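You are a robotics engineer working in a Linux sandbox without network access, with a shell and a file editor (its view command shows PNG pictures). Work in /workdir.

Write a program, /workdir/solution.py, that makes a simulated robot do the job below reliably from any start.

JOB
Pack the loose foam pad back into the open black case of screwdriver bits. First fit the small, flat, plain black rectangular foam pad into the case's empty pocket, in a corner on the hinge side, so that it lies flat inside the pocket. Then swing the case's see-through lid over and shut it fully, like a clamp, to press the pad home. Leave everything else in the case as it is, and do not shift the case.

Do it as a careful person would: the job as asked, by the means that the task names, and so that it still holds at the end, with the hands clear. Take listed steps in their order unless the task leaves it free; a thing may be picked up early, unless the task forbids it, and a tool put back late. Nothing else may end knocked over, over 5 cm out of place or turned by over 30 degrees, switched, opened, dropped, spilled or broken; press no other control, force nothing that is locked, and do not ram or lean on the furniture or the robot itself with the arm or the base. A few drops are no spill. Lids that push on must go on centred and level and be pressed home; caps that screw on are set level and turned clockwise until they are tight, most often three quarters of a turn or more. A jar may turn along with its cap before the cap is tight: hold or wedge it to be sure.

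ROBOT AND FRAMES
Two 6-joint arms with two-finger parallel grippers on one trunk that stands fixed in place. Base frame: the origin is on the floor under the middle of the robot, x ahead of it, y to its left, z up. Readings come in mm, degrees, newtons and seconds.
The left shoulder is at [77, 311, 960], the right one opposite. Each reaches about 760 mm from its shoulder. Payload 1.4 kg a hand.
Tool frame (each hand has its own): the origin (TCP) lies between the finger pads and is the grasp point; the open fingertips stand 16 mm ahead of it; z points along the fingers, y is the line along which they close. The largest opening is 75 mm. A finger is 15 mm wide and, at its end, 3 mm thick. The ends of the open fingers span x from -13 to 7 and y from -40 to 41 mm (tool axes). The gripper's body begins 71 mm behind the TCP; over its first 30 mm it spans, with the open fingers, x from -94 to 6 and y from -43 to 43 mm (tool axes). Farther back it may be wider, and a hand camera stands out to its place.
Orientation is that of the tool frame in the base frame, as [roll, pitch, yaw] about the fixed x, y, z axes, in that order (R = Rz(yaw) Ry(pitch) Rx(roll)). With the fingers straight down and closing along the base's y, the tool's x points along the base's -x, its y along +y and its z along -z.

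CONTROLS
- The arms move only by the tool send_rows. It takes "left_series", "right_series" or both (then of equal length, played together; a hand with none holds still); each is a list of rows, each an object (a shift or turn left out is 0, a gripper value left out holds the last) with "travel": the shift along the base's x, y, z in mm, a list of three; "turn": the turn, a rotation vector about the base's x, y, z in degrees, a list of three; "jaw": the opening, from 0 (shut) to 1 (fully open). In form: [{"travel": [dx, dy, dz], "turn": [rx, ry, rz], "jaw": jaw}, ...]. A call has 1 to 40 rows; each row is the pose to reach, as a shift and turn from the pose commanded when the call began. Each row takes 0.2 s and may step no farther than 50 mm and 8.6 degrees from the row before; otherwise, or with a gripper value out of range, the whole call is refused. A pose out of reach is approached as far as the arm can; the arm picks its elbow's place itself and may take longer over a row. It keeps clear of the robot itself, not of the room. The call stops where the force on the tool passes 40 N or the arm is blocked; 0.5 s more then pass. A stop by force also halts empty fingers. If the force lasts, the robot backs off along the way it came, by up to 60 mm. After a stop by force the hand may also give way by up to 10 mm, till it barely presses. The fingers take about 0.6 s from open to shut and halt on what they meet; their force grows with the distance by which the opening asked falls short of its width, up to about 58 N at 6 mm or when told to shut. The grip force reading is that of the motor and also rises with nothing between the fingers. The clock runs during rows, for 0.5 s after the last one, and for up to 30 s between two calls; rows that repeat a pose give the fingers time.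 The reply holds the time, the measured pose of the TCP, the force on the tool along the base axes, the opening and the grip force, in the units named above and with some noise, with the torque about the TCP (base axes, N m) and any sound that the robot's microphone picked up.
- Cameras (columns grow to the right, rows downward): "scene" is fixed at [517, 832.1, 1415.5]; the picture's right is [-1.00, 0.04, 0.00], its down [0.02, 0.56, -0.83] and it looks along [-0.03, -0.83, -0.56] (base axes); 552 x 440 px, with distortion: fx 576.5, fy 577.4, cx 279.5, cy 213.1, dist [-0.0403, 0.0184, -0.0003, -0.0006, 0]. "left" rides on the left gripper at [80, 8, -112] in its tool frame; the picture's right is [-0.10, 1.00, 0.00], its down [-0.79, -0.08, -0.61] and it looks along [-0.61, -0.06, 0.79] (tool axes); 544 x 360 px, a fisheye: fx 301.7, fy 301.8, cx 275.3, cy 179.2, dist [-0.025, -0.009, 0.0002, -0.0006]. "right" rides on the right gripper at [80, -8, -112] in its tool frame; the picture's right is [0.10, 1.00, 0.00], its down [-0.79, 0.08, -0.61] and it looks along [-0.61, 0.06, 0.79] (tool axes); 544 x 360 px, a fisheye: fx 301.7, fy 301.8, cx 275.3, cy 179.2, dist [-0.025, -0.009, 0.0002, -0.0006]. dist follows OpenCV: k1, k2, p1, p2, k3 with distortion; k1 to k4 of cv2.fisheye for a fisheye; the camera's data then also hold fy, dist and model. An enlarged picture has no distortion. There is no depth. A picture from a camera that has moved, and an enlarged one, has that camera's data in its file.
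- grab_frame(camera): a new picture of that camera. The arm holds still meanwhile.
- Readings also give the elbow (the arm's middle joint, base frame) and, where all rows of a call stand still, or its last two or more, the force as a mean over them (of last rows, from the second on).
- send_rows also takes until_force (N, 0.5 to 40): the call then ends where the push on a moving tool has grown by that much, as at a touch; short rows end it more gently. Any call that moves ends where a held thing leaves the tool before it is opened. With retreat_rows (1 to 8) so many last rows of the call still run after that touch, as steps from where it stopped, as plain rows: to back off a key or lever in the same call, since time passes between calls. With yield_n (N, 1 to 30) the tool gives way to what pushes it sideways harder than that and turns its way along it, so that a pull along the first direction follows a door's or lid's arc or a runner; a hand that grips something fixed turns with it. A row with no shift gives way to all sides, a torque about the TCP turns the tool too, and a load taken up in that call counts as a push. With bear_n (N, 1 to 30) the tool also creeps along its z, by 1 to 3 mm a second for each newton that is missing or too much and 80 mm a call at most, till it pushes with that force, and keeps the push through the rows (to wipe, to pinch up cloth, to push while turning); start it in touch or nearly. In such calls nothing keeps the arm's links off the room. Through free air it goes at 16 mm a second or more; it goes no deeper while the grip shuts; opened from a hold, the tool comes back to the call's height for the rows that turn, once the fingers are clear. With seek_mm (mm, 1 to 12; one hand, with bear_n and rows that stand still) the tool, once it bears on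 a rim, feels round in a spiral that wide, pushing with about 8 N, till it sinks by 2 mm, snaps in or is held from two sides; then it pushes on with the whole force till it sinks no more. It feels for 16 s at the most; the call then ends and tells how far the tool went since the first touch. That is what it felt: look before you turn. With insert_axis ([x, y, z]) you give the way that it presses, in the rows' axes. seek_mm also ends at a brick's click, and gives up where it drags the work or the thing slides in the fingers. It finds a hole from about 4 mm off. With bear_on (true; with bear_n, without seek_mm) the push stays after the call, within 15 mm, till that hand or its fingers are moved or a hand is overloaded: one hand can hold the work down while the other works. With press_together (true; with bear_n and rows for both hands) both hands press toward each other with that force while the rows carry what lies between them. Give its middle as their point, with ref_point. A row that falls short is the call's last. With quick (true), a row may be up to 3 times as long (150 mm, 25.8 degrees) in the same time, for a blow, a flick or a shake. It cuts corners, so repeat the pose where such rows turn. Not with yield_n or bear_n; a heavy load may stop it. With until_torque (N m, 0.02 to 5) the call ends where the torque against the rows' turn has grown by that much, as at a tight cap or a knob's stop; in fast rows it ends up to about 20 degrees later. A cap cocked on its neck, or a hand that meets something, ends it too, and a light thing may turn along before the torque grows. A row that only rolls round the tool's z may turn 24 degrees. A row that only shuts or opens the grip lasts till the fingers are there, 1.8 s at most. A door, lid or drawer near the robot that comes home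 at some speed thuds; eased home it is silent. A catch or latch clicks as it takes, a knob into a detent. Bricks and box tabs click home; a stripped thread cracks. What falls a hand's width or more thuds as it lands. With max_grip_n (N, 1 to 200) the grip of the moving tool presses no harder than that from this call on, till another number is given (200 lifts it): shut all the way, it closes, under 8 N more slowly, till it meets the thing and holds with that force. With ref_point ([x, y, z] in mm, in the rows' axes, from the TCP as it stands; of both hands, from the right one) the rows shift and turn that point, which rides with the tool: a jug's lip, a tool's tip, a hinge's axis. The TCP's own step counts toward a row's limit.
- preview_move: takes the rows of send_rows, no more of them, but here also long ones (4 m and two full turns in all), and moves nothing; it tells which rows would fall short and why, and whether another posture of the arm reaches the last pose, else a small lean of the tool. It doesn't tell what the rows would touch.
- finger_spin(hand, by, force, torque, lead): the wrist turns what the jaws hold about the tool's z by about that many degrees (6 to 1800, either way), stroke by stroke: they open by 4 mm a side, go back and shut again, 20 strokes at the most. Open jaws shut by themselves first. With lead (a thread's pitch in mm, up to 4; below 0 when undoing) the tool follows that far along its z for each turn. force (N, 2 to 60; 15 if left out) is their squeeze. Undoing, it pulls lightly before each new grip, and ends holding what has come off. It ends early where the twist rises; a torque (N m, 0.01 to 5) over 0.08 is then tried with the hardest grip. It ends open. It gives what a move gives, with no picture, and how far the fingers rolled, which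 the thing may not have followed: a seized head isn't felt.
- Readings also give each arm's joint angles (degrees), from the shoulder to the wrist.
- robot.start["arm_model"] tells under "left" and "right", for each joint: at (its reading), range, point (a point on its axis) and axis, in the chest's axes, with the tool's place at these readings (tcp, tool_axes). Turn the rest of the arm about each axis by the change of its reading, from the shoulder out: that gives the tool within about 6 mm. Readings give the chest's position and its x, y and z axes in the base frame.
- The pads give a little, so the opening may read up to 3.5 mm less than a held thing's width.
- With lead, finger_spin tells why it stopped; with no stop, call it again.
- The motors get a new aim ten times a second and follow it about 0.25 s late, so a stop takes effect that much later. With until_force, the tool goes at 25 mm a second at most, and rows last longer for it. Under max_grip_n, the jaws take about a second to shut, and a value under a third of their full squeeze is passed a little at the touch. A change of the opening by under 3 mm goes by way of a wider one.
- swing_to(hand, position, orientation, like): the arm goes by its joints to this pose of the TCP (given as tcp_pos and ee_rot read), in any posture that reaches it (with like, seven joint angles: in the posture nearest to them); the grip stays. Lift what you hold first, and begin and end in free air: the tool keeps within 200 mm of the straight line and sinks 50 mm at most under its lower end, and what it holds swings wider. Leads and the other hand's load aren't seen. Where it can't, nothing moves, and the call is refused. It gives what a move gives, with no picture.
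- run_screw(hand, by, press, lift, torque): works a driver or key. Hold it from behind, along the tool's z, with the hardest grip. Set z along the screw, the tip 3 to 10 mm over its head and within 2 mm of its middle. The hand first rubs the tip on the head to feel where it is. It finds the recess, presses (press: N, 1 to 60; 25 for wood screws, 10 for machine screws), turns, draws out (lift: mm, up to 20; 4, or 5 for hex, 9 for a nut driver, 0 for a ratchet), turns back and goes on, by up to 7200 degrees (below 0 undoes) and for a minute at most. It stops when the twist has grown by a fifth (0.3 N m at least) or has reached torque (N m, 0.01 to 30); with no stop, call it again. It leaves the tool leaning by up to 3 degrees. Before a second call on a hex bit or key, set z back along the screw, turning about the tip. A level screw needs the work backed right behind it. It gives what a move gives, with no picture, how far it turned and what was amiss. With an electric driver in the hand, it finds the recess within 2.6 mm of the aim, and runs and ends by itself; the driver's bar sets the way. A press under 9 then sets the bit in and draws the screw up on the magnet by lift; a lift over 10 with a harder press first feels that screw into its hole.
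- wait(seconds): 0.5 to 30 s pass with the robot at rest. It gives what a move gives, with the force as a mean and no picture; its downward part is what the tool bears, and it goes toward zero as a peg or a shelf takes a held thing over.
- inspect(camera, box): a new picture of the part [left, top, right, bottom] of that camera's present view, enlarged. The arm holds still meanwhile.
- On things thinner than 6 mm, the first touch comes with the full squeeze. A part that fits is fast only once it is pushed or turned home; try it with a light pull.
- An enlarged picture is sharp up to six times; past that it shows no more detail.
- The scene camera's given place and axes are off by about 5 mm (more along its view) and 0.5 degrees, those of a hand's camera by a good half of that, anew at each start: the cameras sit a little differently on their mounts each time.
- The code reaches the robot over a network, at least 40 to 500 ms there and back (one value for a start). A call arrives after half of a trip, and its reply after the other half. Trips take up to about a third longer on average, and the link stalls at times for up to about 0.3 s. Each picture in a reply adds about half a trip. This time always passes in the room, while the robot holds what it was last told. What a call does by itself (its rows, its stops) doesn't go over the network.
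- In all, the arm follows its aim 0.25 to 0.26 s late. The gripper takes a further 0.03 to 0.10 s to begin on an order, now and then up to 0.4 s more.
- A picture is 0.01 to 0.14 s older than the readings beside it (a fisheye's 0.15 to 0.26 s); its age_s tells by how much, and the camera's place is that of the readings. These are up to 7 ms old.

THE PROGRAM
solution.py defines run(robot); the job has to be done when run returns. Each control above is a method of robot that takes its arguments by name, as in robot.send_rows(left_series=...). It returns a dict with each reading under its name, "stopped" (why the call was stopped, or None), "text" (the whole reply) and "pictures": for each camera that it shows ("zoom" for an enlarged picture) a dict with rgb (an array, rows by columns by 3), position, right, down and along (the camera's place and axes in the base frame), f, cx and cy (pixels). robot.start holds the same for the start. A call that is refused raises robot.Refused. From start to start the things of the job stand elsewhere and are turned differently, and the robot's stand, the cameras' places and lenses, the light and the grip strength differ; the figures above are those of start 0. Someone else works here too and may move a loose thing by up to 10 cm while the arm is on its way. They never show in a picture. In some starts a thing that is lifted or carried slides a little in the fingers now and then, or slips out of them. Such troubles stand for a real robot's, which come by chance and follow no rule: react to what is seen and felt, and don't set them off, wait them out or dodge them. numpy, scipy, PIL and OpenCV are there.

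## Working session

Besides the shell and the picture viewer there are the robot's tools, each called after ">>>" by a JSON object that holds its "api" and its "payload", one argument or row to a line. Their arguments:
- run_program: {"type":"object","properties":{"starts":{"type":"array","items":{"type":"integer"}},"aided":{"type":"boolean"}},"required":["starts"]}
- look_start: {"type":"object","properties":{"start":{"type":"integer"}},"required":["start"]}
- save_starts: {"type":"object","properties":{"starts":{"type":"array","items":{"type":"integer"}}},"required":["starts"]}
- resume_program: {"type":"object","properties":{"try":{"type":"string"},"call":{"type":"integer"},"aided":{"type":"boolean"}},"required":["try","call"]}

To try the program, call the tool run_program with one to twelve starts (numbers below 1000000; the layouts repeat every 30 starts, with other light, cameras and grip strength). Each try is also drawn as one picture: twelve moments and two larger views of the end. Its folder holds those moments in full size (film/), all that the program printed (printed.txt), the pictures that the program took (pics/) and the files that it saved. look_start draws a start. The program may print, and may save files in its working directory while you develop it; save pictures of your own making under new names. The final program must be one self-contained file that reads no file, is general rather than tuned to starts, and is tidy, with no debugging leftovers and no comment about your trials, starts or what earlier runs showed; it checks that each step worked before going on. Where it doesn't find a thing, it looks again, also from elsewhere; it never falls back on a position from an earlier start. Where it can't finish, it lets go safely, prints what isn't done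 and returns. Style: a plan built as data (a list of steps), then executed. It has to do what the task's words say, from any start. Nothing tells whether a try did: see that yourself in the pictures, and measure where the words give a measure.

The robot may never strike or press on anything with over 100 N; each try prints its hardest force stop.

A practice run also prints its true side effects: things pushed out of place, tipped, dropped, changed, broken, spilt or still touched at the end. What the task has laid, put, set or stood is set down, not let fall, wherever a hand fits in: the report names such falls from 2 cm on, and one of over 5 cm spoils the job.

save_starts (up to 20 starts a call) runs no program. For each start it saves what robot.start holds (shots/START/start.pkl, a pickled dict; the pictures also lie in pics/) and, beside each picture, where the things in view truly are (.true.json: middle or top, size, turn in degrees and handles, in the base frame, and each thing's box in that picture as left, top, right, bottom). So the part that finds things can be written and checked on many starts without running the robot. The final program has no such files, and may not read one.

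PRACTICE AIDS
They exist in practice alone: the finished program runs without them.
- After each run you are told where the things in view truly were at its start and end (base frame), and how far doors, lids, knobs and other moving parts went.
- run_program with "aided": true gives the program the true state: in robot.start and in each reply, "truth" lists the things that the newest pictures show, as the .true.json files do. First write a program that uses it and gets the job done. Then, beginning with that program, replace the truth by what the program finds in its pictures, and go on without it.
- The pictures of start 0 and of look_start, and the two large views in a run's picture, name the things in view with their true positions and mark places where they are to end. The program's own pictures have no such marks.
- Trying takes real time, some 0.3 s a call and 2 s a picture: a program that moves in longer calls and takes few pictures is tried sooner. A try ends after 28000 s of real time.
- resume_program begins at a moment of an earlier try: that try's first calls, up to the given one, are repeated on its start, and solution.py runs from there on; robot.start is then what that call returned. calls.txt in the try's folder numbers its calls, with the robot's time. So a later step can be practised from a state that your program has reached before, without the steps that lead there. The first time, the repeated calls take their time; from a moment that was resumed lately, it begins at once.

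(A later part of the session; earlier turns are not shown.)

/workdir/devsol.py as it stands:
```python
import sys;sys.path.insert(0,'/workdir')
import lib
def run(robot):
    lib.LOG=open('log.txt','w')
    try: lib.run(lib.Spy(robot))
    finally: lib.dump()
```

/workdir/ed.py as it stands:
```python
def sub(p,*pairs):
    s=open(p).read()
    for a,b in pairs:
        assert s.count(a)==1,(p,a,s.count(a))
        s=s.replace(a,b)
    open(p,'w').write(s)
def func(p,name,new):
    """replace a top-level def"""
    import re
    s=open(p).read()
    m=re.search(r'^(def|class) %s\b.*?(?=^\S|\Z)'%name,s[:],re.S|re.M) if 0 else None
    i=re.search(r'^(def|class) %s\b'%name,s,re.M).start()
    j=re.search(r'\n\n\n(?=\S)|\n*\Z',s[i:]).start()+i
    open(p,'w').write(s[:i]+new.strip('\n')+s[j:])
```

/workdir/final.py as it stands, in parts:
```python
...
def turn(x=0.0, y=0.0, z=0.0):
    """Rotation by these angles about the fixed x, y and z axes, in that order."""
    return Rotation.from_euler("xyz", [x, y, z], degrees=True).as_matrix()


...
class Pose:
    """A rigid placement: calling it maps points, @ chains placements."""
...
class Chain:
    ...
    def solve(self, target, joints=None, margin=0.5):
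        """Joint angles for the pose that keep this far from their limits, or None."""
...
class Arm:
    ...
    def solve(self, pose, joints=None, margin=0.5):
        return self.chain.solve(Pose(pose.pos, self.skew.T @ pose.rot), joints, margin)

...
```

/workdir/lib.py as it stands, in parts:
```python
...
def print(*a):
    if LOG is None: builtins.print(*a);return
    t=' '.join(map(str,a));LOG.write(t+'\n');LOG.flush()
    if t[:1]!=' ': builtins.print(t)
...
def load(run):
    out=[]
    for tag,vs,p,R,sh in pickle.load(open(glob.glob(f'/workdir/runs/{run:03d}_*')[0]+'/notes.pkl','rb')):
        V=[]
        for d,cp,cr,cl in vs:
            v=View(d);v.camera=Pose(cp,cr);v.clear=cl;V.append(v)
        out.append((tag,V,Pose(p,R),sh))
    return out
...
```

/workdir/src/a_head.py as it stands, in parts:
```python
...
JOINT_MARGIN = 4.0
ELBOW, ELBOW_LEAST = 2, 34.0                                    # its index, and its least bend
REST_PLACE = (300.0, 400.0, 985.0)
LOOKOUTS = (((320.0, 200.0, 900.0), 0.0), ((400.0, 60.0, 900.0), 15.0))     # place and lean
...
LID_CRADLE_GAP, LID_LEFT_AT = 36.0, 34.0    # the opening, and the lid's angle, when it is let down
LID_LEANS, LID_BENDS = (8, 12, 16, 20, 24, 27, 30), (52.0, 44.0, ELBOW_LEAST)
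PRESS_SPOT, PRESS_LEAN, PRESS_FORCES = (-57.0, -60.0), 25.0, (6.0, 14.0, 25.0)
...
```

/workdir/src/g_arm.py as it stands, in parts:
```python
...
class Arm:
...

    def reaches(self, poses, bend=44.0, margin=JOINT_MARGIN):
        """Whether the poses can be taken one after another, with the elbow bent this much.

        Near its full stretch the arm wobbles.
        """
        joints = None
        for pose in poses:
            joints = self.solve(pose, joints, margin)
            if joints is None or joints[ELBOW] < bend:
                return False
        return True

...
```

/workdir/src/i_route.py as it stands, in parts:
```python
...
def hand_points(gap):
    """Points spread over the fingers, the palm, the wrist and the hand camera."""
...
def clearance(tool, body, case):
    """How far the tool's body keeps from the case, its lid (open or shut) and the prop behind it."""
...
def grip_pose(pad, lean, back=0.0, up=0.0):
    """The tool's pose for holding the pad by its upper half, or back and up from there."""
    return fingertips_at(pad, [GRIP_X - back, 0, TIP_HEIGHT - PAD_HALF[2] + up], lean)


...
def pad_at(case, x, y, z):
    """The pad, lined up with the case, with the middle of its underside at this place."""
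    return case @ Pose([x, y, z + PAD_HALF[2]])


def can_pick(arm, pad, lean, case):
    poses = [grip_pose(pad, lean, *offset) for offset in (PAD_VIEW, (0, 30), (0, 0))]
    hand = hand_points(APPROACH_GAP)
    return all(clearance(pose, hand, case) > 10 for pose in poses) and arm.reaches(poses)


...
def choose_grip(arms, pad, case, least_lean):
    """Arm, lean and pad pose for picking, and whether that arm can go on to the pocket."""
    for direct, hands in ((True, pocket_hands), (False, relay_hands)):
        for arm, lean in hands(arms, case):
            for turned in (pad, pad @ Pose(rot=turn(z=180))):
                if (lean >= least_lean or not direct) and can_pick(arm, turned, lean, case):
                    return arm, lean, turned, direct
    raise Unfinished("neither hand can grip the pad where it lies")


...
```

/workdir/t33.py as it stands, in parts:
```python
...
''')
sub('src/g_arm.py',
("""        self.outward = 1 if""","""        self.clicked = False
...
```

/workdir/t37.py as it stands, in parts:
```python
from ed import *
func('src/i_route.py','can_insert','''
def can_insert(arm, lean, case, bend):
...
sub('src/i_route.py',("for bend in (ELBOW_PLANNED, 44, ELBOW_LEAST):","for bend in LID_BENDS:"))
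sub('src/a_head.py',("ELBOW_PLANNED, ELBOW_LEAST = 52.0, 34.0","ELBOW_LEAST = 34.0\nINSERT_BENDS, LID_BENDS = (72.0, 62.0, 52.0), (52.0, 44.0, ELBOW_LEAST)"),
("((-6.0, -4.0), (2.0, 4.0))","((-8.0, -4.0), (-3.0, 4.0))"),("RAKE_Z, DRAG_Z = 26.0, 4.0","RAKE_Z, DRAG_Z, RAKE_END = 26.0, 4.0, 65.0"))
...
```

```bash
cd /workdir && cat > t46.py <<'E'
from lib import *
st=pickle.load(open(f'shots/1/start.pkl','rb'))
class R: start=st
arms=[Arm(R,'right'),Arm(R,'left')]
print(arms[0].chain.limits.tolist())
for c,rel,hd in (((542,-90),(18,157),64),((542,-40),(14,97),-119),((542,-40),(-3,150),-106),((592,10),(-17,128),61),((592,10),(1,95),64),((592,-90),(-39,57),-178)):
    case=Pose([*c,720]);pad=Pose(case.pos+[*rel,4.5],turn(z=hd));print(c,rel,hd)
    for arm in arms:
        for t in(0,180):
            p=pad@Pose(rot=turn(z=t));out=[]
            for lean in(0,8,14,20,26,32,38,44,50):
                poses=[grip_pose(p,lean,*o) for o in(PAD_VIEW,(0,30),(0,0))]
                cl=min(clearance(q,hand_points(48),case) for q in poses)
                J=[arm.solve(q,None,1) for q in poses]
                if all(j is not None for j in J):
                    m=min(min((j-arm.chain.limits[:,0]).min(),(arm.chain.limits[:,1]-j).min()) for j in J)
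                    out.append('%d:c%d e%d m%d%s'%(lean,cl,min(j[ELBOW] for j in J),m,'R' if can_pick(arm,pad_at(case,*RELAY_PLACE),lean,case) else ''))
            if out: print('   ',arm.side,round(p.heading),' '.join(out))
E
OMP_NUM_THREADS=1 python t46.py
```

```text
[[-148.0, 173.0], [-88.0, 118.0], [2.0, 175.0], [-88.0, 88.0], [2.0, 178.0], [-118.0, 118.0]]
(542, -90) (18, 157) 64
    right 64 38:c0 e46 m44R 44:c0 e60 m49R 50:c0 e70 m52R
(542, -40) (14, 97) -119
    right 61 32:c15 e36 m34R 38:c0 e54 m48R 44:c0 e67 m52R 50:c0 e76 m54R
(542, -40) (-3, 150) -106
    right 74 38:c0 e29 m27R 44:c0 e49 m44R 50:c0 e61 m48R
    left -106 0:c48 e37 m16 8:c59 e42 m17R 14:c67 e43 m17R 20:c76 e42 m17R 26:c86 e41 m15R 32:c96 e39 m13R 38:c107 e34 m9R 44:c117 e27 m3R
    left 74 0:c79 e42 m17 8:c69 e38 m13R 14:c56 e32 m9R 20:c42 e21 m2R
(592, 10) (-17, 128) 61
    right 61 50:c0 e41 m38R
    left 61 20:c42 e19 m7R 26:c29 e24 m10R 32:c15 e25 m10R 38:c0 e24 m9R 44:c0 e20 m6R
(592, 10) (1, 95) 64
    right 64 50:c0 e41 m38R
(592, -90) (-39, 57) -178
    right 2 20:c5 e37 m35 26:c5 e56 m50R 32:c4 e69 m56R 38:c4 e79 m60R 44:c4 e87 m62R 50:c4 e94 m61R
    left 2 32:c4 e42 m40R 38:c4 e57 m49R 44:c4 e67 m53R 50:c4 e75 m54R
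```

```bash
cd /workdir && python - <<'E'
from ed import *
sub('src/i_route.py',
('def can_pick(arm, pad, lean, case):','def can_pick(arm, pad, lean, case, bend=ELBOW_STEADY):'),
('and arm.reaches(poses)\n','and arm.reaches(poses, bend)\n'),
('''    for direct, hands in ((True, pocket_hands), (False, relay_hands)):
        for arm, lean in hands(arms, case):
''','''    for hands, bend in ((pocket_hands, ELBOW_STEADY), (relay_hands, ELBOW_STEADY), (relay_hands, ELBOW_LEAST - 6)):
        direct = hands is pocket_hands
        for arm, lean in hands(arms, case):
'''),
('can_pick(arm, turned, lean, case):','can_pick(arm, turned, lean, case, bend):'))
sub('src/g_arm.py',('bend=44.0','bend=ELBOW_STEADY'))
sub('src/a_head.py',('''ELBOW, ELBOW_LEAST = 2, 34.0                                    # its index, and its least bend
''','''ELBOW, ELBOW_STEADY, ELBOW_LEAST = 2, 44.0, 34.0                # its index, and bends to keep
'''),('(52.0, 44.0, ELBOW_LEAST)','(52.0, ELBOW_STEADY, ELBOW_LEAST)'))
E
sed -i 's/^FORCE_SECOND=.*/FORCE_SECOND=True/' lib.py; cp devsol.py solution.py
```

```text
(no output)
```

>>> {"api": "run_program", "payload": {
  "starts": [45,54],
  "aided": true
}}

```text
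start 45: the program ran to its end; ended at 191 s after 118 calls; force stops 0; side effects: none; picture: runs/035_start45/film.png
truly, at the start (base frame, mm): foam pad middle [552.0, 183.0, 724.0], turned -80.0 degrees; bit case pocket top [542.0, 10.0, 723.0], turned -90.0 degrees; bit case lid middle [607.0, -50.0, 778.0], turned to 123.8 degrees (shut 0.0, open 180.0); bit case middle [521.0, -60.0, 731.0], turned -90.0 degrees; small opening pick middle [490.0, 11.0, 733.0], turned -90.0 degrees; bit magnetiser middle [497.0, 10.0, 727.0], turned -90.0 degrees; blue brush middle [370.0, 613.0, 723.0], turned -82.0 degrees; plastic spudger middle [410.0, 610.0, 722.0], turned -94.0 degrees; power adapter middle [625.0, -50.0, 749.0], turned 0.0 degrees; alcohol pad middle [490.0, 600.0, 734.0], turned -90.0 degrees; microfibre cloth middle [424.0, 798.0, 721.0]
truly, at the end (base frame, mm): foam pad middle [542.0, 9.0, 727.0], turned -90.0 degrees; bit case pocket top [543.0, 10.0, 723.0], turned -90.0 degrees; bit case lid middle [519.0, -50.0, 753.0], turned to -0.0 degrees (shut 0.0, open 180.0); blue brush middle [370.0, 613.0, 723.0], turned -82.0 degrees; plastic spudger middle [410.0, 610.0, 722.0], turned -94.0 degrees; alcohol pad middle [490.0, 600.0, 734.0], turned -90.0 degrees; flat bit middle [483.0, -121.0, 737.0], turned -90.0 degrees; flat bit middle [483.0, -113.0, 737.0], turned -90.0 degrees; flat bit middle [495.0, -121.0, 737.0], turned -90.0 degrees; square bit middle [483.0, -105.0, 737.0], turned -90.0 degrees; flat bit middle [495.0, -113.0, 737.0], turned -90.0 degrees; flat bit middle [508.0, -121.0, 737.0], turned -90.0 degrees; square bit middle [495.0, -105.0, 737.0], turned -90.0 degrees; square bit middle [483.0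, -97.0, 737.0], turned -90.0 degrees; flat bit middle [508.0, -113.0, 737.0], turned -90.0 degrees; flat bit middle [520.0, -121.0, 737.0], turned -90.0 degrees
truly, parts that move: bit case lid turns from 0 (shut) to 180 (open) degrees: 123.8 at the start, -0 to 123.8 on the way, -0 at the end
grip the pad: the pad is not where it should be

start 54: the program ran to its end; ended at 124 s after 105 calls; force stops 0; side effects: none; picture: runs/035_start54/film.png
truly, at the start (base frame, mm): foam pad middle [392.0, 86.0, 724.0], turned -53.0 degrees; bit case pocket top [492.0, -90.0, 723.0], turned -90.0 degrees; bit case lid middle [557.0, -150.0, 778.0], turned to 123.8 degrees (shut 0.0, open 180.0); bit case middle [471.0, -160.0, 731.0], turned -90.0 degrees; small opening pick middle [440.0, -89.0, 733.0], turned -90.0 degrees; bit magnetiser middle [447.0, -90.0, 727.0], turned -90.0 degrees; power adapter middle [575.0, -150.0, 749.0], turned 0.0 degrees
truly, at the end (base frame, mm): foam pad middle [491.0, -92.0, 727.0], turned -90.0 degrees; bit case pocket top [492.0, -91.0, 723.0], turned -90.0 degrees; bit case lid middle [468.0, -151.0, 753.0], turned to -0.0 degrees (shut 0.0, open 180.0); blue brush middle [320.0, 513.0, 723.0], turned -82.0 degrees; plastic spudger middle [360.0, 510.0, 722.0], turned -94.0 degrees; alcohol pad middle [440.0, 500.0, 734.0], turned -90.0 degrees; flat bit middle [433.0, -221.0, 737.0], turned -90.0 degrees; flat bit middle [433.0, -213.0, 737.0], turned -90.0 degrees; flat bit middle [445.0, -221.0, 737.0], turned -90.0 degrees; square bit middle [433.0, -205.0, 737.0], turned -90.0 degrees; flat bit middle [445.0, -213.0, 737.0], turned -90.0 degrees; flat bit middle [457.0, -221.0, 737.0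], turned -90.0 degrees; square bit middle [433.0, -197.0, 737.0], turned -90.0 degrees; square bit middle [445.0, -205.0, 737.0], turned -90.0 degrees; flat bit middle [457.0, -213.0, 737.0], turned -90.0 degrees; flat bit middle [470.0, -221.0, 737.0], turned -90.0 degrees
truly, parts that move: bit case lid turns from 0 (shut) to 180 (open) degrees: 123.8 at the start, -0 to 123.9 on the way, -0 at the end
```

```bash
cd /workdir && sed -i 's/^FORCE_SECOND=.*/FORCE_SECOND=False/' lib.py; grep -h "spot pad\|track pad\|spot case\|^grip\|grip [rl]" runs/035_start45/log.txt runs/035_start54/log.txt | cut -c1-110
```

```text
  spot case pos [536.7    2.48 708.16] rot [-0.76 -0.21] hd 0.2 share 0.95
  spot pad pos [548.8  182.11 720.6 ] rot [-0.22 -0.17] hd 10.3 share 0.86
    grip left 38 True
  spot pad pos [549.56 188.16 712.4 ] rot [2.38 1.05] hd 9.4 share 0.97
  spot pad pos [548.09 189.08 716.82] rot [ 1.62 -0.2 ] hd 9.3 share 0.96
  track pad pos [547.89 186.77 715.87] rot [1.2  0.11] hd 8.8 share 0.19
grip the pad: the pad is not where it should be
  spot case pos [536.57   2.07 707.67] rot [-0.8  -0.23] hd 0.2 share 0.95
  spot pad pos [515.2  129.35 722.37] rot [-0.17 -0.02] hd 20.7 share 0.90
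    grip left 38 True
  spot pad pos [516.53 137.2  715.39] rot [ 3.27 -0.17] hd 19.7 share 0.99
  spot pad pos [516.1  137.76 718.14] rot [2.61 2.71] hd 19.8 share 1.00
  track pad pos [521.54 135.31 717.5 ] rot [ 0.44 -0.14] hd 20.0 share 0.99
  track pad pos [520.75 133.84 717.85] rot [-0.03  0.11] hd 19.8 share 0.99
  track pad pos [521.28 134.09 718.58] rot [0.24 0.12] hd 19.8 share 1.00
  track pad pos [487.34  70.64 751.72] rot [ 0.08 -0.28] hd 0.1 share 1.00
  spot case pos [547.19  14.69 712.74] rot [ 0.26 -0.74] hd -1.4 share 0.82
  spot case pos [536.83   1.92 707.71] rot [-0.79 -0.23] hd 0.1 share 0.96
  spot case pos [543.58  12.07 717.87] rot [0.61 0.27] hd -0.9 share 0.90
  spot case pos [ 486.   -106.86  717.97] rot [-1.29 -0.3 ] hd -0.2 share 0.91
  spot pad pos [390.05  73.1  725.25] rot [-0.05  1.31] hd 36.2 share 1.00
    grip right 20 True
  spot pad pos [393.88  91.96 731.19] rot [ 0.05 -1.73] hd 33.1 share 1.00
  spot pad pos [395.13  89.21 730.74] rot [-0.49 -1.15] hd 33.4 share 1.00
  track pad pos [390.18  94.58 730.57] rot [ 0.58 -0.8 ] hd 33.2 share 1.00
  track pad pos [389.21  94.25 730.63] rot [ 0.06 -0.32] hd 33.2 share 1.00
  track pad pos [389.26  91.7  730.97] rot [0.24 0.18] hd 33.0 share 0.95
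  track pad pos [389.46  90.95 730.46] rot [-0.16  0.17] hd 32.8 share 1.00
  track pad pos [389.63  91.47 731.15] rot [0.11 0.01] hd 32.8 share 1.00
  track pad pos [388.92  90.62 731.3 ] rot [0.34 0.5 ] hd 32.8 share 0.92
  track pad pos [436.96 -34.47 766.83] rot [-0.1  -0.03] hd 0.0 share 1.00
  spot case pos [487.29 -90.04 724.42] rot [-0.79  2.89] hd -5.4 share 0.69
  spot case pos [ 486.04 -107.55  718.1 ] rot [-1.28 -0.33] hd -0.3 share 0.91
  spot case pos [495.82 -94.69 715.54] rot [-0.47  0.42] hd -3.4 share 0.94
```

>>> {"api": "run_program", "payload": {
  "starts": [57,58,59,60,61,62,63,64,65,66,67,68]
}}

```text
start 57: the program ran to its end; ended at 658 s after 398 calls; force stops 0; side effects: none; picture: runs/036_start57/film.png
truly, at the start (base frame, mm): foam pad middle [505.0, 161.0, 724.0], turned -118.0 degrees; bit case pocket top [542.0, -40.0, 723.0], turned -90.0 degrees; bit case lid middle [607.0, -100.0, 778.0], turned to 123.8 degrees (shut 0.0, open 180.0); blue brush middle [370.0, 563.0, 723.0], turned -82.0 degrees; plastic spudger middle [410.0, 560.0, 722.0], turned -94.0 degrees; alcohol pad middle [490.0, 550.0, 734.0], turned -90.0 degrees; bit case middle [521.0, -110.0, 731.0], turned -90.0 degrees; small opening pick middle [490.0, -39.0, 733.0], turned -90.0 degrees; bit magnetiser middle [497.0, -40.0, 727.0], turned -90.0 degrees; microfibre cloth middle [424.0, 748.0, 721.0]; power adapter middle [625.0, -100.0, 749.0], turned 0.0 degrees
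truly, at the end (base frame, mm): foam pad middle [543.0, -41.0, 727.0], turned -90.0 degrees; bit case pocket top [542.0, -40.0, 723.0], turned -90.0 degrees; bit case lid middle [607.0, -100.0, 778.0], turned to 123.8 degrees (shut 0.0, open 180.0); blue brush middle [370.0, 563.0, 723.0], turned -82.0 degrees; plastic spudger middle [410.0, 560.0, 722.0], turned -94.0 degrees; alcohol pad middle [490.0, 550.0, 734.0], turned -90.0 degrees; flat bit middle [483.0, -171.0, 737.0], turned -90.0 degrees; flat bit middle [483.0, -163.0, 737.0], turned -90.0 degrees; flat bit middle [495.0, -171.0, 737.0], turned -90.0 degrees; square bit middle [483.0, -155.0, 737.0], turned -90.0 degrees; flat bit middle [495.0, -163.0, 737.0], turned -90.0 degrees; flat bit middle [507.0, -171.0, 737.0], turned -90.0 degrees; square bit middle [483.0, -147.0, 737.0], turned -90.0 degrees; square bit middle [495.0, -155.0, 737.0], turned -90.0 degrees; flat bit middle [507.0, -163.0, 737.0], turned -90.0 degrees; flat bit middle [520.0, -171.0, 737.0], turned -90.0 degrees
truly, parts that move: bit case lid turns from 0 (shut) to 180 (open) degrees: 123.8 at the start, 123.8 to 123.8 on the way, 123.8 at the end
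grip the pad: the pad is not where it should be
lower the pad into the pocket: the pad has slipped out
bring the pad to the case: the pad has slipped out
find room to grip the pad: neither hand can grip the pad where it lies
find room to grip the pad: the fingertips cannot get at the pad
find room to grip the pad: neither hand can grip the pad where it lies
find room to grip the pad: the fingertips cannot get at the pad
find room to grip the pad: neither hand can grip the pad where it lies
find room to grip the pad: the fingertips cannot get at the pad
find room to grip the pad: neither hand can grip the pad where it lies
find room to grip the pad: the fingertips cannot get at the pad
find room to grip the pad: neither hand can grip the pad where it lies
find room to grip the pad: the fingertips cannot get at the pad
find room to grip the pad: neither hand can grip the pad where it lies
find room to grip the pad: the fingertips cannot get at the pad
find room to grip the pad: neither hand can grip the pad where it lies
find room to grip the pad: the fingertips cannot get at the pad
find room to grip the pad: neither hand can grip the pad where it lies
find room to grip the pad: the fingertips cannot get at the pad
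find room to grip the pad: neither hand can grip the pad where it lies
find room to grip the pad: the fingertips cannot get at the pad
find the pad: no camera shows the pad
Not done: feel that the pad lies flat; look at the case afresh; swing the lid over; shut the lid fully

start 58: the program ran to its end; ended at 159 s after 94 calls; force stops 0; side effects: none; picture: runs/036_start58/film.png
truly, at the start (base frame, mm): foam pad middle [329.0, 181.0, 724.0], turned 135.0 degrees; bit case pocket top [492.0, 10.0, 723.0], turned -90.0 degrees; bit case lid middle [557.0, -50.0, 778.0], turned to 123.8 degrees (shut 0.0, open 180.0); small opening pick middle [440.0, 11.0, 733.0], turned -90.0 degrees; bit magnetiser middle [447.0, 10.0, 727.0], turned -90.0 degrees; bit case middle [471.0, -60.0, 731.0], turned -90.0 degrees; power adapter middle [575.0, -50.0, 749.0], turned 0.0 degrees
truly, at the end (base frame, mm): foam pad middle [492.0, 10.0, 727.0], turned 90.0 degrees; bit case pocket top [493.0, 10.0, 723.0], turned -90.0 degrees; bit case lid middle [469.0, -50.0, 753.0], turned to -0.0 degrees (shut 0.0, open 180.0); plastic spudger middle [360.0, 610.0, 722.0], turned -94.0 degrees; alcohol pad middle [440.0, 600.0, 734.0], turned -90.0 degrees; flat bit middle [433.0, -121.0, 737.0], turned -90.0 degrees; flat bit middle [445.0, -121.0, 737.0], turned -90.0 degrees; flat bit middle [433.0, -113.0, 737.0], turned -90.0 degrees; flat bit middle [458.0, -121.0, 737.0], turned -90.0 degrees; solid state drive middle [420.0, -700.0, 727.0], turned -92.0 degrees; flat bit middle [445.0, -113.0, 737.0], turned -90.0 degrees; square bit middle [433.0, -105.0, 737.0], turned -90.0 degrees; flat bit middle [470.0, -121.0, 737.0], turned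 -90.0 degrees; flat bit middle [458.0, -113.0, 737.0], turned -90.0 degrees; square bit middle [445.0, -105.0, 737.0], turned -90.0 degrees; square bit middle [433.0, -97.0, 737.0], turned -90.0 degrees
truly, parts that move: bit case lid turns from 0 (shut) to 180 (open) degrees: 123.8 at the start, -0 to 123.8 on the way, -0 at the end

start 59: the program ran to its end; ended at 123 s after 101 calls; force stops 0; side effects: none; picture: runs/036_start59/film.png
truly, at the start (base frame, mm): foam pad middle [395.0, 52.0, 724.0], turned 108.0 degrees; bit case pocket top [542.0, -40.0, 723.0], turned -90.0 degrees; bit case lid middle [607.0, -100.0, 778.0], turned to 123.8 degrees (shut 0.0, open 180.0); bit case middle [521.0, -110.0, 731.0], turned -90.0 degrees; blue brush middle [370.0, 563.0, 723.0], turned -82.0 degrees; small opening pick middle [490.0, -39.0, 733.0], turned -90.0 degrees; bit magnetiser middle [497.0, -40.0, 727.0], turned -90.0 degrees; plastic spudger middle [410.0, 560.0, 722.0], turned -94.0 degrees; alcohol pad middle [490.0, 550.0, 734.0], turned -90.0 degrees; power adapter middle [625.0, -100.0, 749.0], turned 0.0 degrees; microfibre cloth middle [424.0, 748.0, 721.0]
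truly, at the end (base frame, mm): foam pad middle [541.0, -41.0, 727.0], turned 90.0 degrees; bit case pocket top [543.0, -40.0, 723.0], turned -90.0 degrees; bit case lid middle [519.0, -100.0, 753.0], turned to -0.0 degrees (shut 0.0, open 180.0); blue brush middle [370.0, 563.0, 723.0], turned -82.0 degrees; plastic spudger middle [410.0, 560.0, 722.0], turned -94.0 degrees; alcohol pad middle [490.0, 550.0, 734.0], turned -90.0 degrees; flat bit middle [483.0, -171.0, 737.0], turned -90.0 degrees; flat bit middle [483.0, -163.0, 737.0], turned -90.0 degrees; flat bit middle [495.0, -171.0, 737.0], turned -90.0 degrees; square bit middle [483.0, -155.0, 737.0], turned -90.0 degrees; flat bit middle [495.0, -163.0, 737.0], turned -90.0 degrees; flat bit middle [507.0, -171.0, 737.0], turned -90.0 degrees; square bit middle [483.0, -147.0, 737.0], turned -90.0 degrees; square bit middle [495.0, -155.0, 737.0], turned -90.0 degrees; flat bit middle [508.0, -163.0, 737.0], turned -90.0 degrees; flat bit middle [520.0, -171.0, 737.0], turned -90.0 degrees
truly, parts that move: bit case lid turns from 0 (shut) to 180 (open) degrees: 123.8 at the start, -0 to 123.8 on the way, -0 at the end

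start 60: the program ran to its end; ended at 204 s after 146 calls; force stops 0; side effects: none; picture: runs/036_start60/film.png
truly, at the start (base frame, mm): foam pad middle [560.0, 192.0, 724.0], turned -134.0 degrees; bit case pocket top [592.0, -40.0, 723.0], turned -90.0 degrees; bit case lid middle [657.0, -100.0, 778.0], turned to 123.8 degrees (shut 0.0, open 180.0); blue brush middle [420.0, 563.0, 723.0], turned -82.0 degrees; plastic spudger middle [460.0, 560.0, 722.0], turned -94.0 degrees; alcohol pad middle [540.0, 550.0, 734.0], turned -90.0 degrees; bit case middle [571.0, -110.0, 731.0], turned -90.0 degrees; small opening pick middle [540.0, -39.0, 733.0], turned -90.0 degrees; bit magnetiser middle [547.0, -40.0, 727.0], turned -90.0 degrees; microfibre cloth middle [474.0, 748.0, 721.0]; power adapter middle [675.0, -100.0, 749.0], turned 0.0 degrees
truly, at the end (base frame, mm): foam pad middle [593.0, -41.0, 727.0], turned -90.0 degrees; bit case pocket top [593.0, -40.0, 723.0], turned -90.0 degrees; bit case lid middle [569.0, -100.0, 753.0], turned to -0.0 degrees (shut 0.0, open 180.0); blue brush middle [420.0, 563.0, 723.0], turned -82.0 degrees; plastic spudger middle [460.0, 560.0, 722.0], turned -94.0 degrees; alcohol pad middle [540.0, 550.0, 734.0], turned -90.0 degrees; flat bit middle [533.0, -171.0, 737.0], turned -90.0 degrees; flat bit middle [533.0, -163.0, 737.0], turned -90.0 degrees; flat bit middle [545.0, -171.0, 737.0], turned -90.0 degrees; square bit middle [533.0, -155.0, 737.0], turned -90.0 degrees; flat bit middle [545.0, -163.0, 737.0], turned -90.0 degrees; square bit middle [533.0, -147.0, 737.0], turned -90.0 degrees; flat bit middle [558.0, -171.0, 737.0], turned -90.0 degrees; square bit middle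 [545.0, -155.0, 737.0], turned -90.0 degrees; square bit middle [533.0, -139.0, 737.0], turned -90.0 degrees; flat bit middle [558.0, -163.0, 737.0], turned -90.0 degrees
truly, parts that move: bit case lid turns from 0 (shut) to 180 (open) degrees: 123.8 at the start, -0 to 123.8 on the way, -0 at the end
bring the pad to the case: the pad needs another grip

start 61: the program ran to its end; ended at 137 s after 92 calls; force stops 0; side effects: none; picture: runs/036_start61/film.png
truly, at the start (base frame, mm): foam pad middle [486.0, 39.0, 724.0], turned 153.0 degrees; bit case pocket top [542.0, -40.0, 723.0], turned -90.0 degrees; bit case lid middle [607.0, -100.0, 778.0], turned to 123.8 degrees (shut 0.0, open 180.0); bit case middle [521.0, -110.0, 731.0], turned -90.0 degrees; small opening pick middle [490.0, -39.0, 733.0], turned -90.0 degrees; bit magnetiser middle [497.0, -40.0, 727.0], turned -90.0 degrees; power adapter middle [625.0, -100.0, 749.0], turned 0.0 degrees
truly, at the end (base frame, mm): foam pad middle [542.0, -41.0, 727.0], turned 90.0 degrees; bit case pocket top [543.0, -41.0, 723.0], turned -90.0 degrees; bit case lid middle [519.0, -101.0, 753.0], turned to -0.0 degrees (shut 0.0, open 180.0); blue brush middle [370.0, 563.0, 723.0], turned -82.0 degrees; plastic spudger middle [410.0, 560.0, 722.0], turned -94.0 degrees; alcohol pad middle [490.0, 550.0, 734.0], turned -90.0 degrees; flat bit middle [483.0, -171.0, 737.0], turned -90.0 degrees; flat bit middle [483.0, -163.0, 737.0], turned -90.0 degrees; flat bit middle [495.0, -171.0, 737.0], turned -90.0 degrees; square bit middle [483.0, -155.0, 737.0], turned -90.0 degrees; flat bit middle [495.0, -163.0, 737.0], turned -90.0 degrees; flat bit middle [507.0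, -171.0, 737.0], turned -90.0 degrees; square bit middle [483.0, -147.0, 737.0], turned -90.0 degrees; square bit middle [495.0, -155.0, 737.0], turned -90.0 degrees; flat bit middle [507.0, -163.0, 737.0], turned -90.0 degrees; flat bit middle [520.0, -171.0, 737.0], turned -90.0 degrees
truly, parts that move: bit case lid turns from 0 (shut) to 180 (open) degrees: 123.8 at the start, -0 to 123.8 on the way, -0 at the end

start 62: the program ran to its end; ended at 146 s after 86 calls; force stops 0; side effects: none; picture: runs/036_start62/film.png
truly, at the start (base frame, mm): foam pad middle [555.0, 242.0, 724.0], turned 47.0 degrees; bit case pocket top [542.0, -40.0, 723.0], turned -90.0 degrees; bit case lid middle [607.0, -100.0, 778.0], turned to 123.8 degrees (shut 0.0, open 180.0); blue brush middle [370.0, 563.0, 723.0], turned -82.0 degrees; plastic spudger middle [410.0, 560.0, 722.0], turned -94.0 degrees; alcohol pad middle [490.0, 550.0, 734.0], turned -90.0 degrees; bit case middle [521.0, -110.0, 731.0], turned -90.0 degrees; small opening pick middle [490.0, -39.0, 733.0], turned -90.0 degrees; bit magnetiser middle [497.0, -40.0, 727.0], turned -90.0 degrees; microfibre cloth middle [424.0, 748.0, 721.0]; power adapter middle [625.0, -100.0, 749.0], turned 0.0 degrees
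truly, at the end (base frame, mm): foam pad middle [543.0, -40.0, 727.0], turned 89.0 degrees; bit case pocket top [544.0, -41.0, 723.0], turned -90.0 degrees; bit case lid middle [519.0, -101.0, 753.0], turned to -0.0 degrees (shut 0.0, open 180.0); blue brush middle [370.0, 563.0, 723.0], turned -82.0 degrees; plastic spudger middle [410.0, 560.0, 722.0], turned -94.0 degrees; alcohol pad middle [490.0, 550.0, 734.0], turned -90.0 degrees; flat bit middle [483.0, -171.0, 737.0], turned -90.0 degrees; flat bit middle [483.0, -163.0, 737.0], turned -90.0 degrees; flat bit middle [495.0, -171.0, 737.0], turned -90.0 degrees; square bit middle [483.0, -155.0, 737.0], turned -90.0 degrees; flat bit middle [496.0, -163.0, 737.0], turned -90.0 degrees; flat bit middle [508.0, -171.0, 737.0], turned -90.0 degrees; square bit middle [483.0, -147.0, 737.0], turned -90.0 degrees; square bit middle [496.0, -155.0, 737.0], turned -90.0 degrees; flat bit middle [508.0, -163.0, 737.0], turned -90.0 degrees; flat bit middle [520.0, -171.0, 737.0], turned -90.0 degrees
truly, parts that move: bit case lid turns from 0 (shut) to 180 (open) degrees: 123.8 at the start, -0 to 123.8 on the way, -0 at the end

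start 63: the program ran to its end; ended at 149 s after 89 calls; force stops 0; side effects: none; picture: runs/036_start63/film.png
truly, at the start (base frame, mm): foam pad middle [485.0, 139.0, 724.0], turned 109.0 degrees; bit case pocket top [492.0, -90.0, 723.0], turned -90.0 degrees; bit case lid middle [557.0, -150.0, 778.0], turned to 123.8 degrees (shut 0.0, open 180.0); bit case middle [471.0, -160.0, 731.0], turned -90.0 degrees; small opening pick middle [440.0, -89.0, 733.0], turned -90.0 degrees; bit magnetiser middle [447.0, -90.0, 727.0], turned -90.0 degrees; blue brush middle [320.0, 513.0, 723.0], turned -82.0 degrees; plastic spudger middle [360.0, 510.0, 722.0], turned -94.0 degrees; alcohol pad middle [440.0, 500.0, 734.0], turned -90.0 degrees; power adapter middle [575.0, -150.0, 749.0], turned 0.0 degrees; microfibre cloth middle [374.0, 698.0, 721.0]
truly, at the end (base frame, mm): foam pad middle [496.0, -90.0, 727.0], turned 89.0 degrees; bit case pocket top [496.0, -89.0, 723.0], turned -91.0 degrees; bit case lid middle [471.0, -149.0, 753.0], turned to -0.0 degrees (shut 0.0, open 180.0); blue brush middle [320.0, 513.0, 723.0], turned -82.0 degrees; plastic spudger middle [360.0, 510.0, 722.0], turned -94.0 degrees; alcohol pad middle [440.0, 500.0, 734.0], turned -90.0 degrees; flat bit middle [434.0, -219.0, 737.0], turned -91.0 degrees; flat bit middle [434.0, -211.0, 737.0], turned -91.0 degrees; flat bit middle [446.0, -219.0, 737.0], turned -91.0 degrees; square bit middle [434.0, -203.0, 737.0], turned -91.0 degrees; flat bit middle [446.0, -211.0, 737.0], turned -91.0 degrees; flat bit middle [458.0, -219.0, 737.0], turned -91.0 degrees; square bit middle [434.0, -195.0, 737.0], turned -91.0 degrees; square bit middle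 [446.0, -203.0, 737.0], turned -91.0 degrees; flat bit middle [458.0, -211.0, 737.0], turned -91.0 degrees; flat bit middle [471.0, -219.0, 737.0], turned -91.0 degrees
truly, parts that move: bit case lid turns from 0 (shut) to 180 (open) degrees: 123.8 at the start, -0 to 123.9 on the way, -0 at the end

start 64: the program ran to its end; ended at 157 s after 127 calls; force stops 0; side effects: none; picture: runs/036_start64/film.png
truly, at the start (base frame, mm): foam pad middle [510.0, 196.0, 724.0], turned -148.0 degrees; bit case pocket top [592.0, -40.0, 723.0], turned -90.0 degrees; bit case lid middle [657.0, -100.0, 778.0], turned to 123.8 degrees (shut 0.0, open 180.0); blue brush middle [420.0, 563.0, 723.0], turned -82.0 degrees; plastic spudger middle [460.0, 560.0, 722.0], turned -94.0 degrees; small opening pick middle [540.0, -39.0, 733.0], turned -90.0 degrees; bit magnetiser middle [547.0, -40.0, 727.0], turned -90.0 degrees; bit case middle [571.0, -110.0, 731.0], turned -90.0 degrees; alcohol pad middle [540.0, 550.0, 734.0], turned -90.0 degrees
truly, at the end (base frame, mm): foam pad middle [592.0, -41.0, 727.0], turned -91.0 degrees; bit case pocket top [593.0, -40.0, 723.0], turned -90.0 degrees; bit case lid middle [569.0, -100.0, 753.0], turned to -0.0 degrees (shut 0.0, open 180.0); blue brush middle [420.0, 563.0, 723.0], turned -82.0 degrees; plastic spudger middle [460.0, 560.0, 722.0], turned -94.0 degrees; alcohol pad middle [540.0, 550.0, 734.0], turned -90.0 degrees; flat bit middle [533.0, -171.0, 737.0], turned -90.0 degrees; flat bit middle [533.0, -163.0, 737.0], turned -90.0 degrees; flat bit middle [545.0, -171.0, 737.0], turned -90.0 degrees; square bit middle [533.0, -155.0, 737.0], turned -90.0 degrees; flat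 bit middle [545.0, -163.0, 737.0], turned -90.0 degrees; square bit middle [533.0, -147.0, 737.0], turned -90.0 degrees; flat bit middle [558.0, -171.0, 737.0], turned -90.0 degrees; square bit middle [545.0, -155.0, 737.0], turned -90.0 degrees; square bit middle [533.0, -139.0, 737.0], turned -90.0 degrees; flat bit middle [558.0, -163.0, 737.0], turned -90.0 degrees
truly, parts that move: bit case lid turns from 0 (shut) to 180 (open) degrees: 123.8 at the start, -0 to 123.8 on the way, -0 at the end
bring the pad to the case: the pad needs another grip

start 65: the program ran to its end; ended at 113 s after 94 calls; force stops 0; side effects: none; picture: runs/036_start65/film.png
truly, at the start (base frame, mm): foam pad middle [521.0, -6.0, 724.0], turned -123.0 degrees; bit case pocket top [542.0, -90.0, 723.0], turned -90.0 degrees; bit case lid middle [607.0, -150.0, 778.0], turned to 123.8 degrees (shut 0.0, open 180.0); small opening pick middle [490.0, -89.0, 733.0], turned -90.0 degrees; bit case middle [521.0, -160.0, 731.0], turned -90.0 degrees; bit magnetiser middle [497.0, -90.0, 727.0], turned -90.0 degrees; power adapter middle [625.0, -150.0, 749.0], turned 0.0 degrees
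truly, at the end (base frame, mm): foam pad middle [542.0, -91.0, 727.0], turned -90.0 degrees; bit case pocket top [543.0, -90.0, 723.0], turned -90.0 degrees; bit case lid middle [519.0, -150.0, 753.0], turned to -0.0 degrees (shut 0.0, open 180.0); blue brush middle [370.0, 513.0, 723.0], turned -82.0 degrees; plastic spudger middle [410.0, 510.0, 722.0], turned -94.0 degrees; alcohol pad middle [490.0, 500.0, 734.0], turned -90.0 degrees; flat bit middle [483.0, -220.0, 737.0], turned -90.0 degrees; flat bit middle [483.0, -212.0, 737.0], turned -90.0 degrees; flat bit middle [496.0, -220.0, 737.0], turned -90.0 degrees; square bit middle [483.0, -204.0, 737.0], turned -90.0 degrees; flat bit middle [496.0, -212.0, 737.0], turned -90.0 degrees; square bit middle [483.0, -196.0, 737.0], turned -90.0 degrees; flat bit middle [508.0, -221.0, 737.0], turned -90.0 degrees; square bit middle [496.0, -204.0, 737.0], turned -90.0 degrees; square bit middle [483.0, -188.0, 737.0], turned -90.0 degrees; flat bit middle [508.0, -213.0, 737.0], turned -90.0 degrees
truly, parts that move: bit case lid turns from 0 (shut) to 180 (open) degrees: 123.8 at the start, -0 to 123.8 on the way, -0 at the end

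start 66: the program ran to its end; ended at 164 s after 100 calls; force stops 0; side effects: none; picture: runs/036_start66/film.png
truly, at the start (base frame, mm): foam pad middle [514.0, 245.0, 724.0], turned 20.0 degrees; bit case pocket top [542.0, 10.0, 723.0], turned -90.0 degrees; bit case lid middle [607.0, -50.0, 778.0], turned to 123.8 degrees (shut 0.0, open 180.0); bit case middle [521.0, -60.0, 731.0], turned -90.0 degrees; blue brush middle [370.0, 613.0, 723.0], turned -82.0 degrees; small opening pick middle [490.0, 11.0, 733.0], turned -90.0 degrees; bit magnetiser middle [497.0, 10.0, 727.0], turned -90.0 degrees; plastic spudger middle [410.0, 610.0, 722.0], turned -94.0 degrees; power adapter middle [625.0, -50.0, 749.0], turned 0.0 degrees; alcohol pad middle [490.0, 600.0, 734.0], turned -90.0 degrees; microfibre cloth middle [424.0, 798.0, 721.0]
truly, at the end (base frame, mm): foam pad middle [542.0, 9.0, 727.0], turned 89.0 degrees; bit case pocket top [543.0, 10.0, 723.0], turned -90.0 degrees; bit case lid middle [519.0, -50.0, 753.0], turned to -0.0 degrees (shut 0.0, open 180.0); blue brush middle [370.0, 613.0, 723.0], turned -82.0 degrees; plastic spudger middle [410.0, 610.0, 722.0], turned -94.0 degrees; alcohol pad middle [490.0, 600.0, 734.0], turned -90.0 degrees; flat bit middle [483.0, -121.0, 737.0], turned -90.0 degrees; flat bit middle [483.0, -113.0, 737.0], turned -90.0 degrees; flat bit middle [495.0, -121.0, 737.0], turned -90.0 degrees; square bit middle [483.0, -105.0, 737.0], turned -90.0 degrees; flat bit middle [495.0, -113.0, 737.0], turned -90.0 degrees; flat bit middle [508.0, -121.0, 737.0], turned -90.0 degrees; square bit middle [495.0, -105.0, 737.0], turned -90.0 degrees; square bit middle [483.0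, -97.0, 737.0], turned -90.0 degrees; flat bit middle [508.0, -113.0, 737.0], turned -90.0 degrees; solid state drive middle [470.0, -700.0, 727.0], turned -92.0 degrees
truly, parts that move: bit case lid turns from 0 (shut) to 180 (open) degrees: 123.8 at the start, -0 to 123.8 on the way, -0 at the end

start 67: the program ran to its end; ended at 159 s after 90 calls; force stops 0; side effects: none; picture: runs/036_start67/film.png
truly, at the start (base frame, mm): foam pad middle [471.0, 242.0, 724.0], turned -127.0 degrees; bit case pocket top [492.0, -40.0, 723.0], turned -90.0 degrees; bit case lid middle [557.0, -100.0, 778.0], turned to 123.8 degrees (shut 0.0, open 180.0); blue brush middle [320.0, 563.0, 723.0], turned -82.0 degrees; plastic spudger middle [360.0, 560.0, 722.0], turned -94.0 degrees; small opening pick middle [440.0, -39.0, 733.0], turned -90.0 degrees; alcohol pad middle [440.0, 550.0, 734.0], turned -90.0 degrees; bit case middle [471.0, -110.0, 731.0], turned -90.0 degrees; bit magnetiser middle [447.0, -40.0, 727.0], turned -90.0 degrees; power adapter middle [575.0, -100.0, 749.0], turned 0.0 degrees; microfibre cloth middle [374.0, 748.0, 721.0]
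truly, at the end (base frame, mm): foam pad middle [493.0, -40.0, 727.0], turned -90.0 degrees; bit case pocket top [493.0, -40.0, 723.0], turned -90.0 degrees; bit case lid middle [469.0, -100.0, 753.0], turned to -0.0 degrees (shut 0.0, open 180.0); blue brush middle [320.0, 563.0, 723.0], turned -82.0 degrees; plastic spudger middle [360.0, 560.0, 722.0], turned -94.0 degrees; alcohol pad middle [440.0, 550.0, 734.0], turned -90.0 degrees; flat bit middle [433.0, -170.0, 737.0], turned -90.0 degrees; flat bit middle [446.0, -171.0, 737.0], turned -90.0 degrees; flat bit middle [433.0, -162.0, 737.0], turned -90.0 degrees; flat bit middle [458.0, -171.0, 737.0], turned -90.0 degrees; flat bit middle [446.0, -163.0, 737.0], turned -90.0 degrees; square bit middle [433.0, -154.0, 737.0], turned -90.0 degrees; flat bit middle [458.0, -163.0, 737.0], turned -90.0 degrees; square bit middle [446.0, -155.0, 737.0], turned -90.0 degrees; flat bit middle [470.0, -171.0, 737.0], turned -90.0 degrees; square bit middle [433.0, -146.0, 737.0], turned -90.0 degrees
truly, parts that move: bit case lid turns from 0 (shut) to 180 (open) degrees: 123.8 at the start, -0 to 123.8 on the way, -0 at the end

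start 68: the program ran to its end; ended at 126 s after 98 calls; force stops 0; side effects: none; picture: runs/036_start68/film.png
truly, at the start (base frame, mm): foam pad middle [457.0, 83.0, 724.0], turned -114.0 degrees; bit case pocket top [542.0, -90.0, 723.0], turned -90.0 degrees; bit case lid middle [607.0, -150.0, 778.0], turned to 123.8 degrees (shut 0.0, open 180.0); bit case middle [521.0, -160.0, 731.0], turned -90.0 degrees; small opening pick middle [490.0, -89.0, 733.0], turned -90.0 degrees; bit magnetiser middle [497.0, -90.0, 727.0], turned -90.0 degrees; power adapter middle [625.0, -150.0, 749.0], turned 0.0 degrees
truly, at the end (base frame, mm): foam pad middle [542.0, -92.0, 727.0], turned -90.0 degrees; bit case pocket top [543.0, -91.0, 723.0], turned -90.0 degrees; bit case lid middle [519.0, -151.0, 753.0], turned to -0.0 degrees (shut 0.0, open 180.0); blue brush middle [370.0, 513.0, 723.0], turned -82.0 degrees; plastic spudger middle [410.0, 510.0, 722.0], turned -94.0 degrees; alcohol pad middle [490.0, 500.0, 734.0], turned -90.0 degrees; flat bit middle [483.0, -221.0, 737.0], turned -90.0 degrees; flat bit middle [483.0, -213.0, 737.0], turned -90.0 degrees; flat bit middle [495.0, -221.0, 737.0], turned -90.0 degrees; square bit middle [483.0, -205.0, 737.0], turned -90.0 degrees; flat bit middle [495.0, -213.0, 737.0], turned -90.0 degrees; square bit middle [483.0, -197.0, 737.0], turned -90.0 degrees; flat bit middle [507.0, -221.0, 737.0], turned -90.0 degrees; square bit middle [495.0, -205.0, 737.0], turned -90.0 degrees; square bit middle [483.0, -189.0, 737.0], turned -90.0 degrees; flat bit middle [507.0, -213.0, 737.0], turned -90.0 degrees
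truly, parts that move: bit case lid turns from 0 (shut) to 180 (open) degrees: 123.8 at the start, -0 to 123.8 on the way, -0 at the end
```

```bash
cd /workdir && grep -v "lead off\|travel\|==" runs/036_start57/log.txt | sed -n 18,52p | cut -c1-170; echo; grep -v "lead off\|travel" runs/036_start63/log.txt | sed -n '/== lower/,$p' | cut -c1-120
```

```text
  fingers pos [440.45 110.15 764.44] rot [-170.21    0.04] hd 136.0 share 0.75
  track pad pos [447.04 105.05 731.43] rot [-0.05  0.05] hd -44.1 share 1.00
    settle [ 2.89  0.49  0.95  0.03 -0.49  0.39]
    settle [ 0.09 -0.31 -0.45  0.25 -0.02 -0.15]
  track pad pos [447.78 105.33 731.18] rot [0.05 0.94] hd -44.0 share 1.00
  track pad pos [447.12 103.42 732.52] rot [0.19 0.06] hd -44.4 share 1.00
    grip along 0.7 height 5.5 cant 0.8 gap 30.5 force 7.8
  track pad pos [492.6   21.02 764.52] rot [-0.54  1.19] hd -0.0 share 0.93
    grip along 0.4 height 7.4 cant 2.5 gap 30.5 force 7.7
  spot case pos [535.13 -51.88 725.78] rot [0.04 1.34] hd -2.4 share 0.84
    case [539.81 -49.48 727.1 ] skew [0.58 2.46 2.58]
    slide 0.13
  track case pos [541.61 -47.27 726.72] rot [-0.42  0.42] hd 0.6 share 0.84
    slide -0.21
  track case pos [538.55 -50.31 728.01] rot [-0.18 -0.41] hd 0.1 share 0.89
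  !! send_rows stopped in row 3 (left hand): the held thing left the tool; the commanded pose is now the measured one [] t 72.4 [([531.3, -49.9, 781.8], 19.8)] None
lower the pad into the pocket: the pad has slipped out
bring the pad to the case: the pad has slipped out
    resync [-0.9 -0.8 -1.2 -0.3  0.6 -0.3]
  spot case pos [542.8  -47.55 699.16] rot [-0.35  0.01] hd 0.2 share 0.92
    label 1.0 7.5390725
  spot pad pos [627.69 -48.89 725.28] rot [0.02 0.04] hd 129.1 share 0.37
  spot pad pos [298.89 253.96 723.43] rot [ 0.01 -0.02] hd 2.4 share 0.43
  spot pad pos [343.67 159.14 722.96] rot [-0.11 -0.06] hd 109.7 share 0.27
  spot pad pos [627.94 -50.18 724.05] rot [ 0.09 -0.04] hd 129.0 share 0.37
  spot pad pos [299.05 254.   723.38] rot [ 0.02 -0.03] hd 2.4 share 0.43
  spot pad pos [ 500.46 -169.08  720.55] rot [-0.22  0.06] hd 0.2 share 0.47
  spot pad pos [615.92 169.49 723.11] rot [-0.06 -0.46] hd 90.9 share 0.45
  spot pad pos [ 288.23 -122.15  726.18] rot [0.61 0.8 ] hd 65.9 share 0.33
  spot pad pos [ 483.6  -161.67  729.91] rot [-3.58 -0.61] hd 88.8 share 0.52
  spot pad pos [552.84 -39.75 734.62] rot [ 1.1  -2.02] hd -1.9 share 0.75
find room to grip the pad: neither hand can grip the pad where it lies
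  fingers pos [489.89  25.44 783.55] rot [172.7    0.24] hd 179.8 share 0.47
  spot case pos [539.05 -35.04 720.41] rot [1.85 0.42] hd -3.0 share 0.79
    case [542.8  -34.15 722.68] skew [-1.86 -0.37  3.22]

    == lower the pad into the pocket lower_pad
    slide -0.04
  track case pos [494.87 -92.76 715.35] rot [-0.17  0.93] hd -0.1 share 0.81
    slide -0.10
  track case pos [495.1  -91.62 715.23] rot [-0.06 -0.08] hd -0.1 share 0.87
    settle [ 0.27 -0.71  0.67 -0.11  0.01  0.13]
    settle [ 1.37  1.99  0.77  0.36 -0.5   0.31]
    settle [ 0.67  0.09  0.47  0.05 -0.2  -0.04]
    slide -0.12
  track case pos [494.49 -90.94 715.18] rot [-0.01 -0.1 ] hd 0.0 share 0.90
    miss 0.84
  track case pos [494.3  -90.99 715.45] rot [ 0.15 -0.33] hd -0.1 share 0.92
    overhang 6.2 sunk 4.1
    == let go of the pad release_pad
    == feel that the pad lies flat seat_pad
  track case pos [493.46 -90.63 714.7 ] rot [-0.3   1.62] hd -0.1 share 0.88
  track case pos [495.28 -91.23 714.88] rot [ 0.24 -1.3 ] hd -0.4 share 0.81
    seat tips at [-6.42 -3.11 13.57]
  track case pos [496.83 -89.23 714.07] rot [-0.02  0.43] hd -1.1 share 0.78
    seat tips at [-4.03  1.12 13.85]
    == look at the case afresh find_case
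  spot case pos [486.38 -86.89 718.51] rot [-0.36 -0.05] hd -1.3 share 0.82
    label 1.0 3.9147122
    == swing the lid over swing_lid
    lid right 8
  fingers pos [ 488.23 -187.82  889.2 ] rot [-168.2     2.51] hd -88.6 share 0.75
  spot case pos [491.77 -88.42 716.97] rot [1.23 1.85] hd -2.6 share 0.91
    case [495.05 -92.18 714.98] skew [-1.29 -1.81  1.29]
    lid right 8
  !! send_rows None ['heard: click'] t 141.7 [([392.5, -161.7, 790.1], 36.5)] None
    == shut the lid fully shut_lid
    == take the hands away withdraw
```

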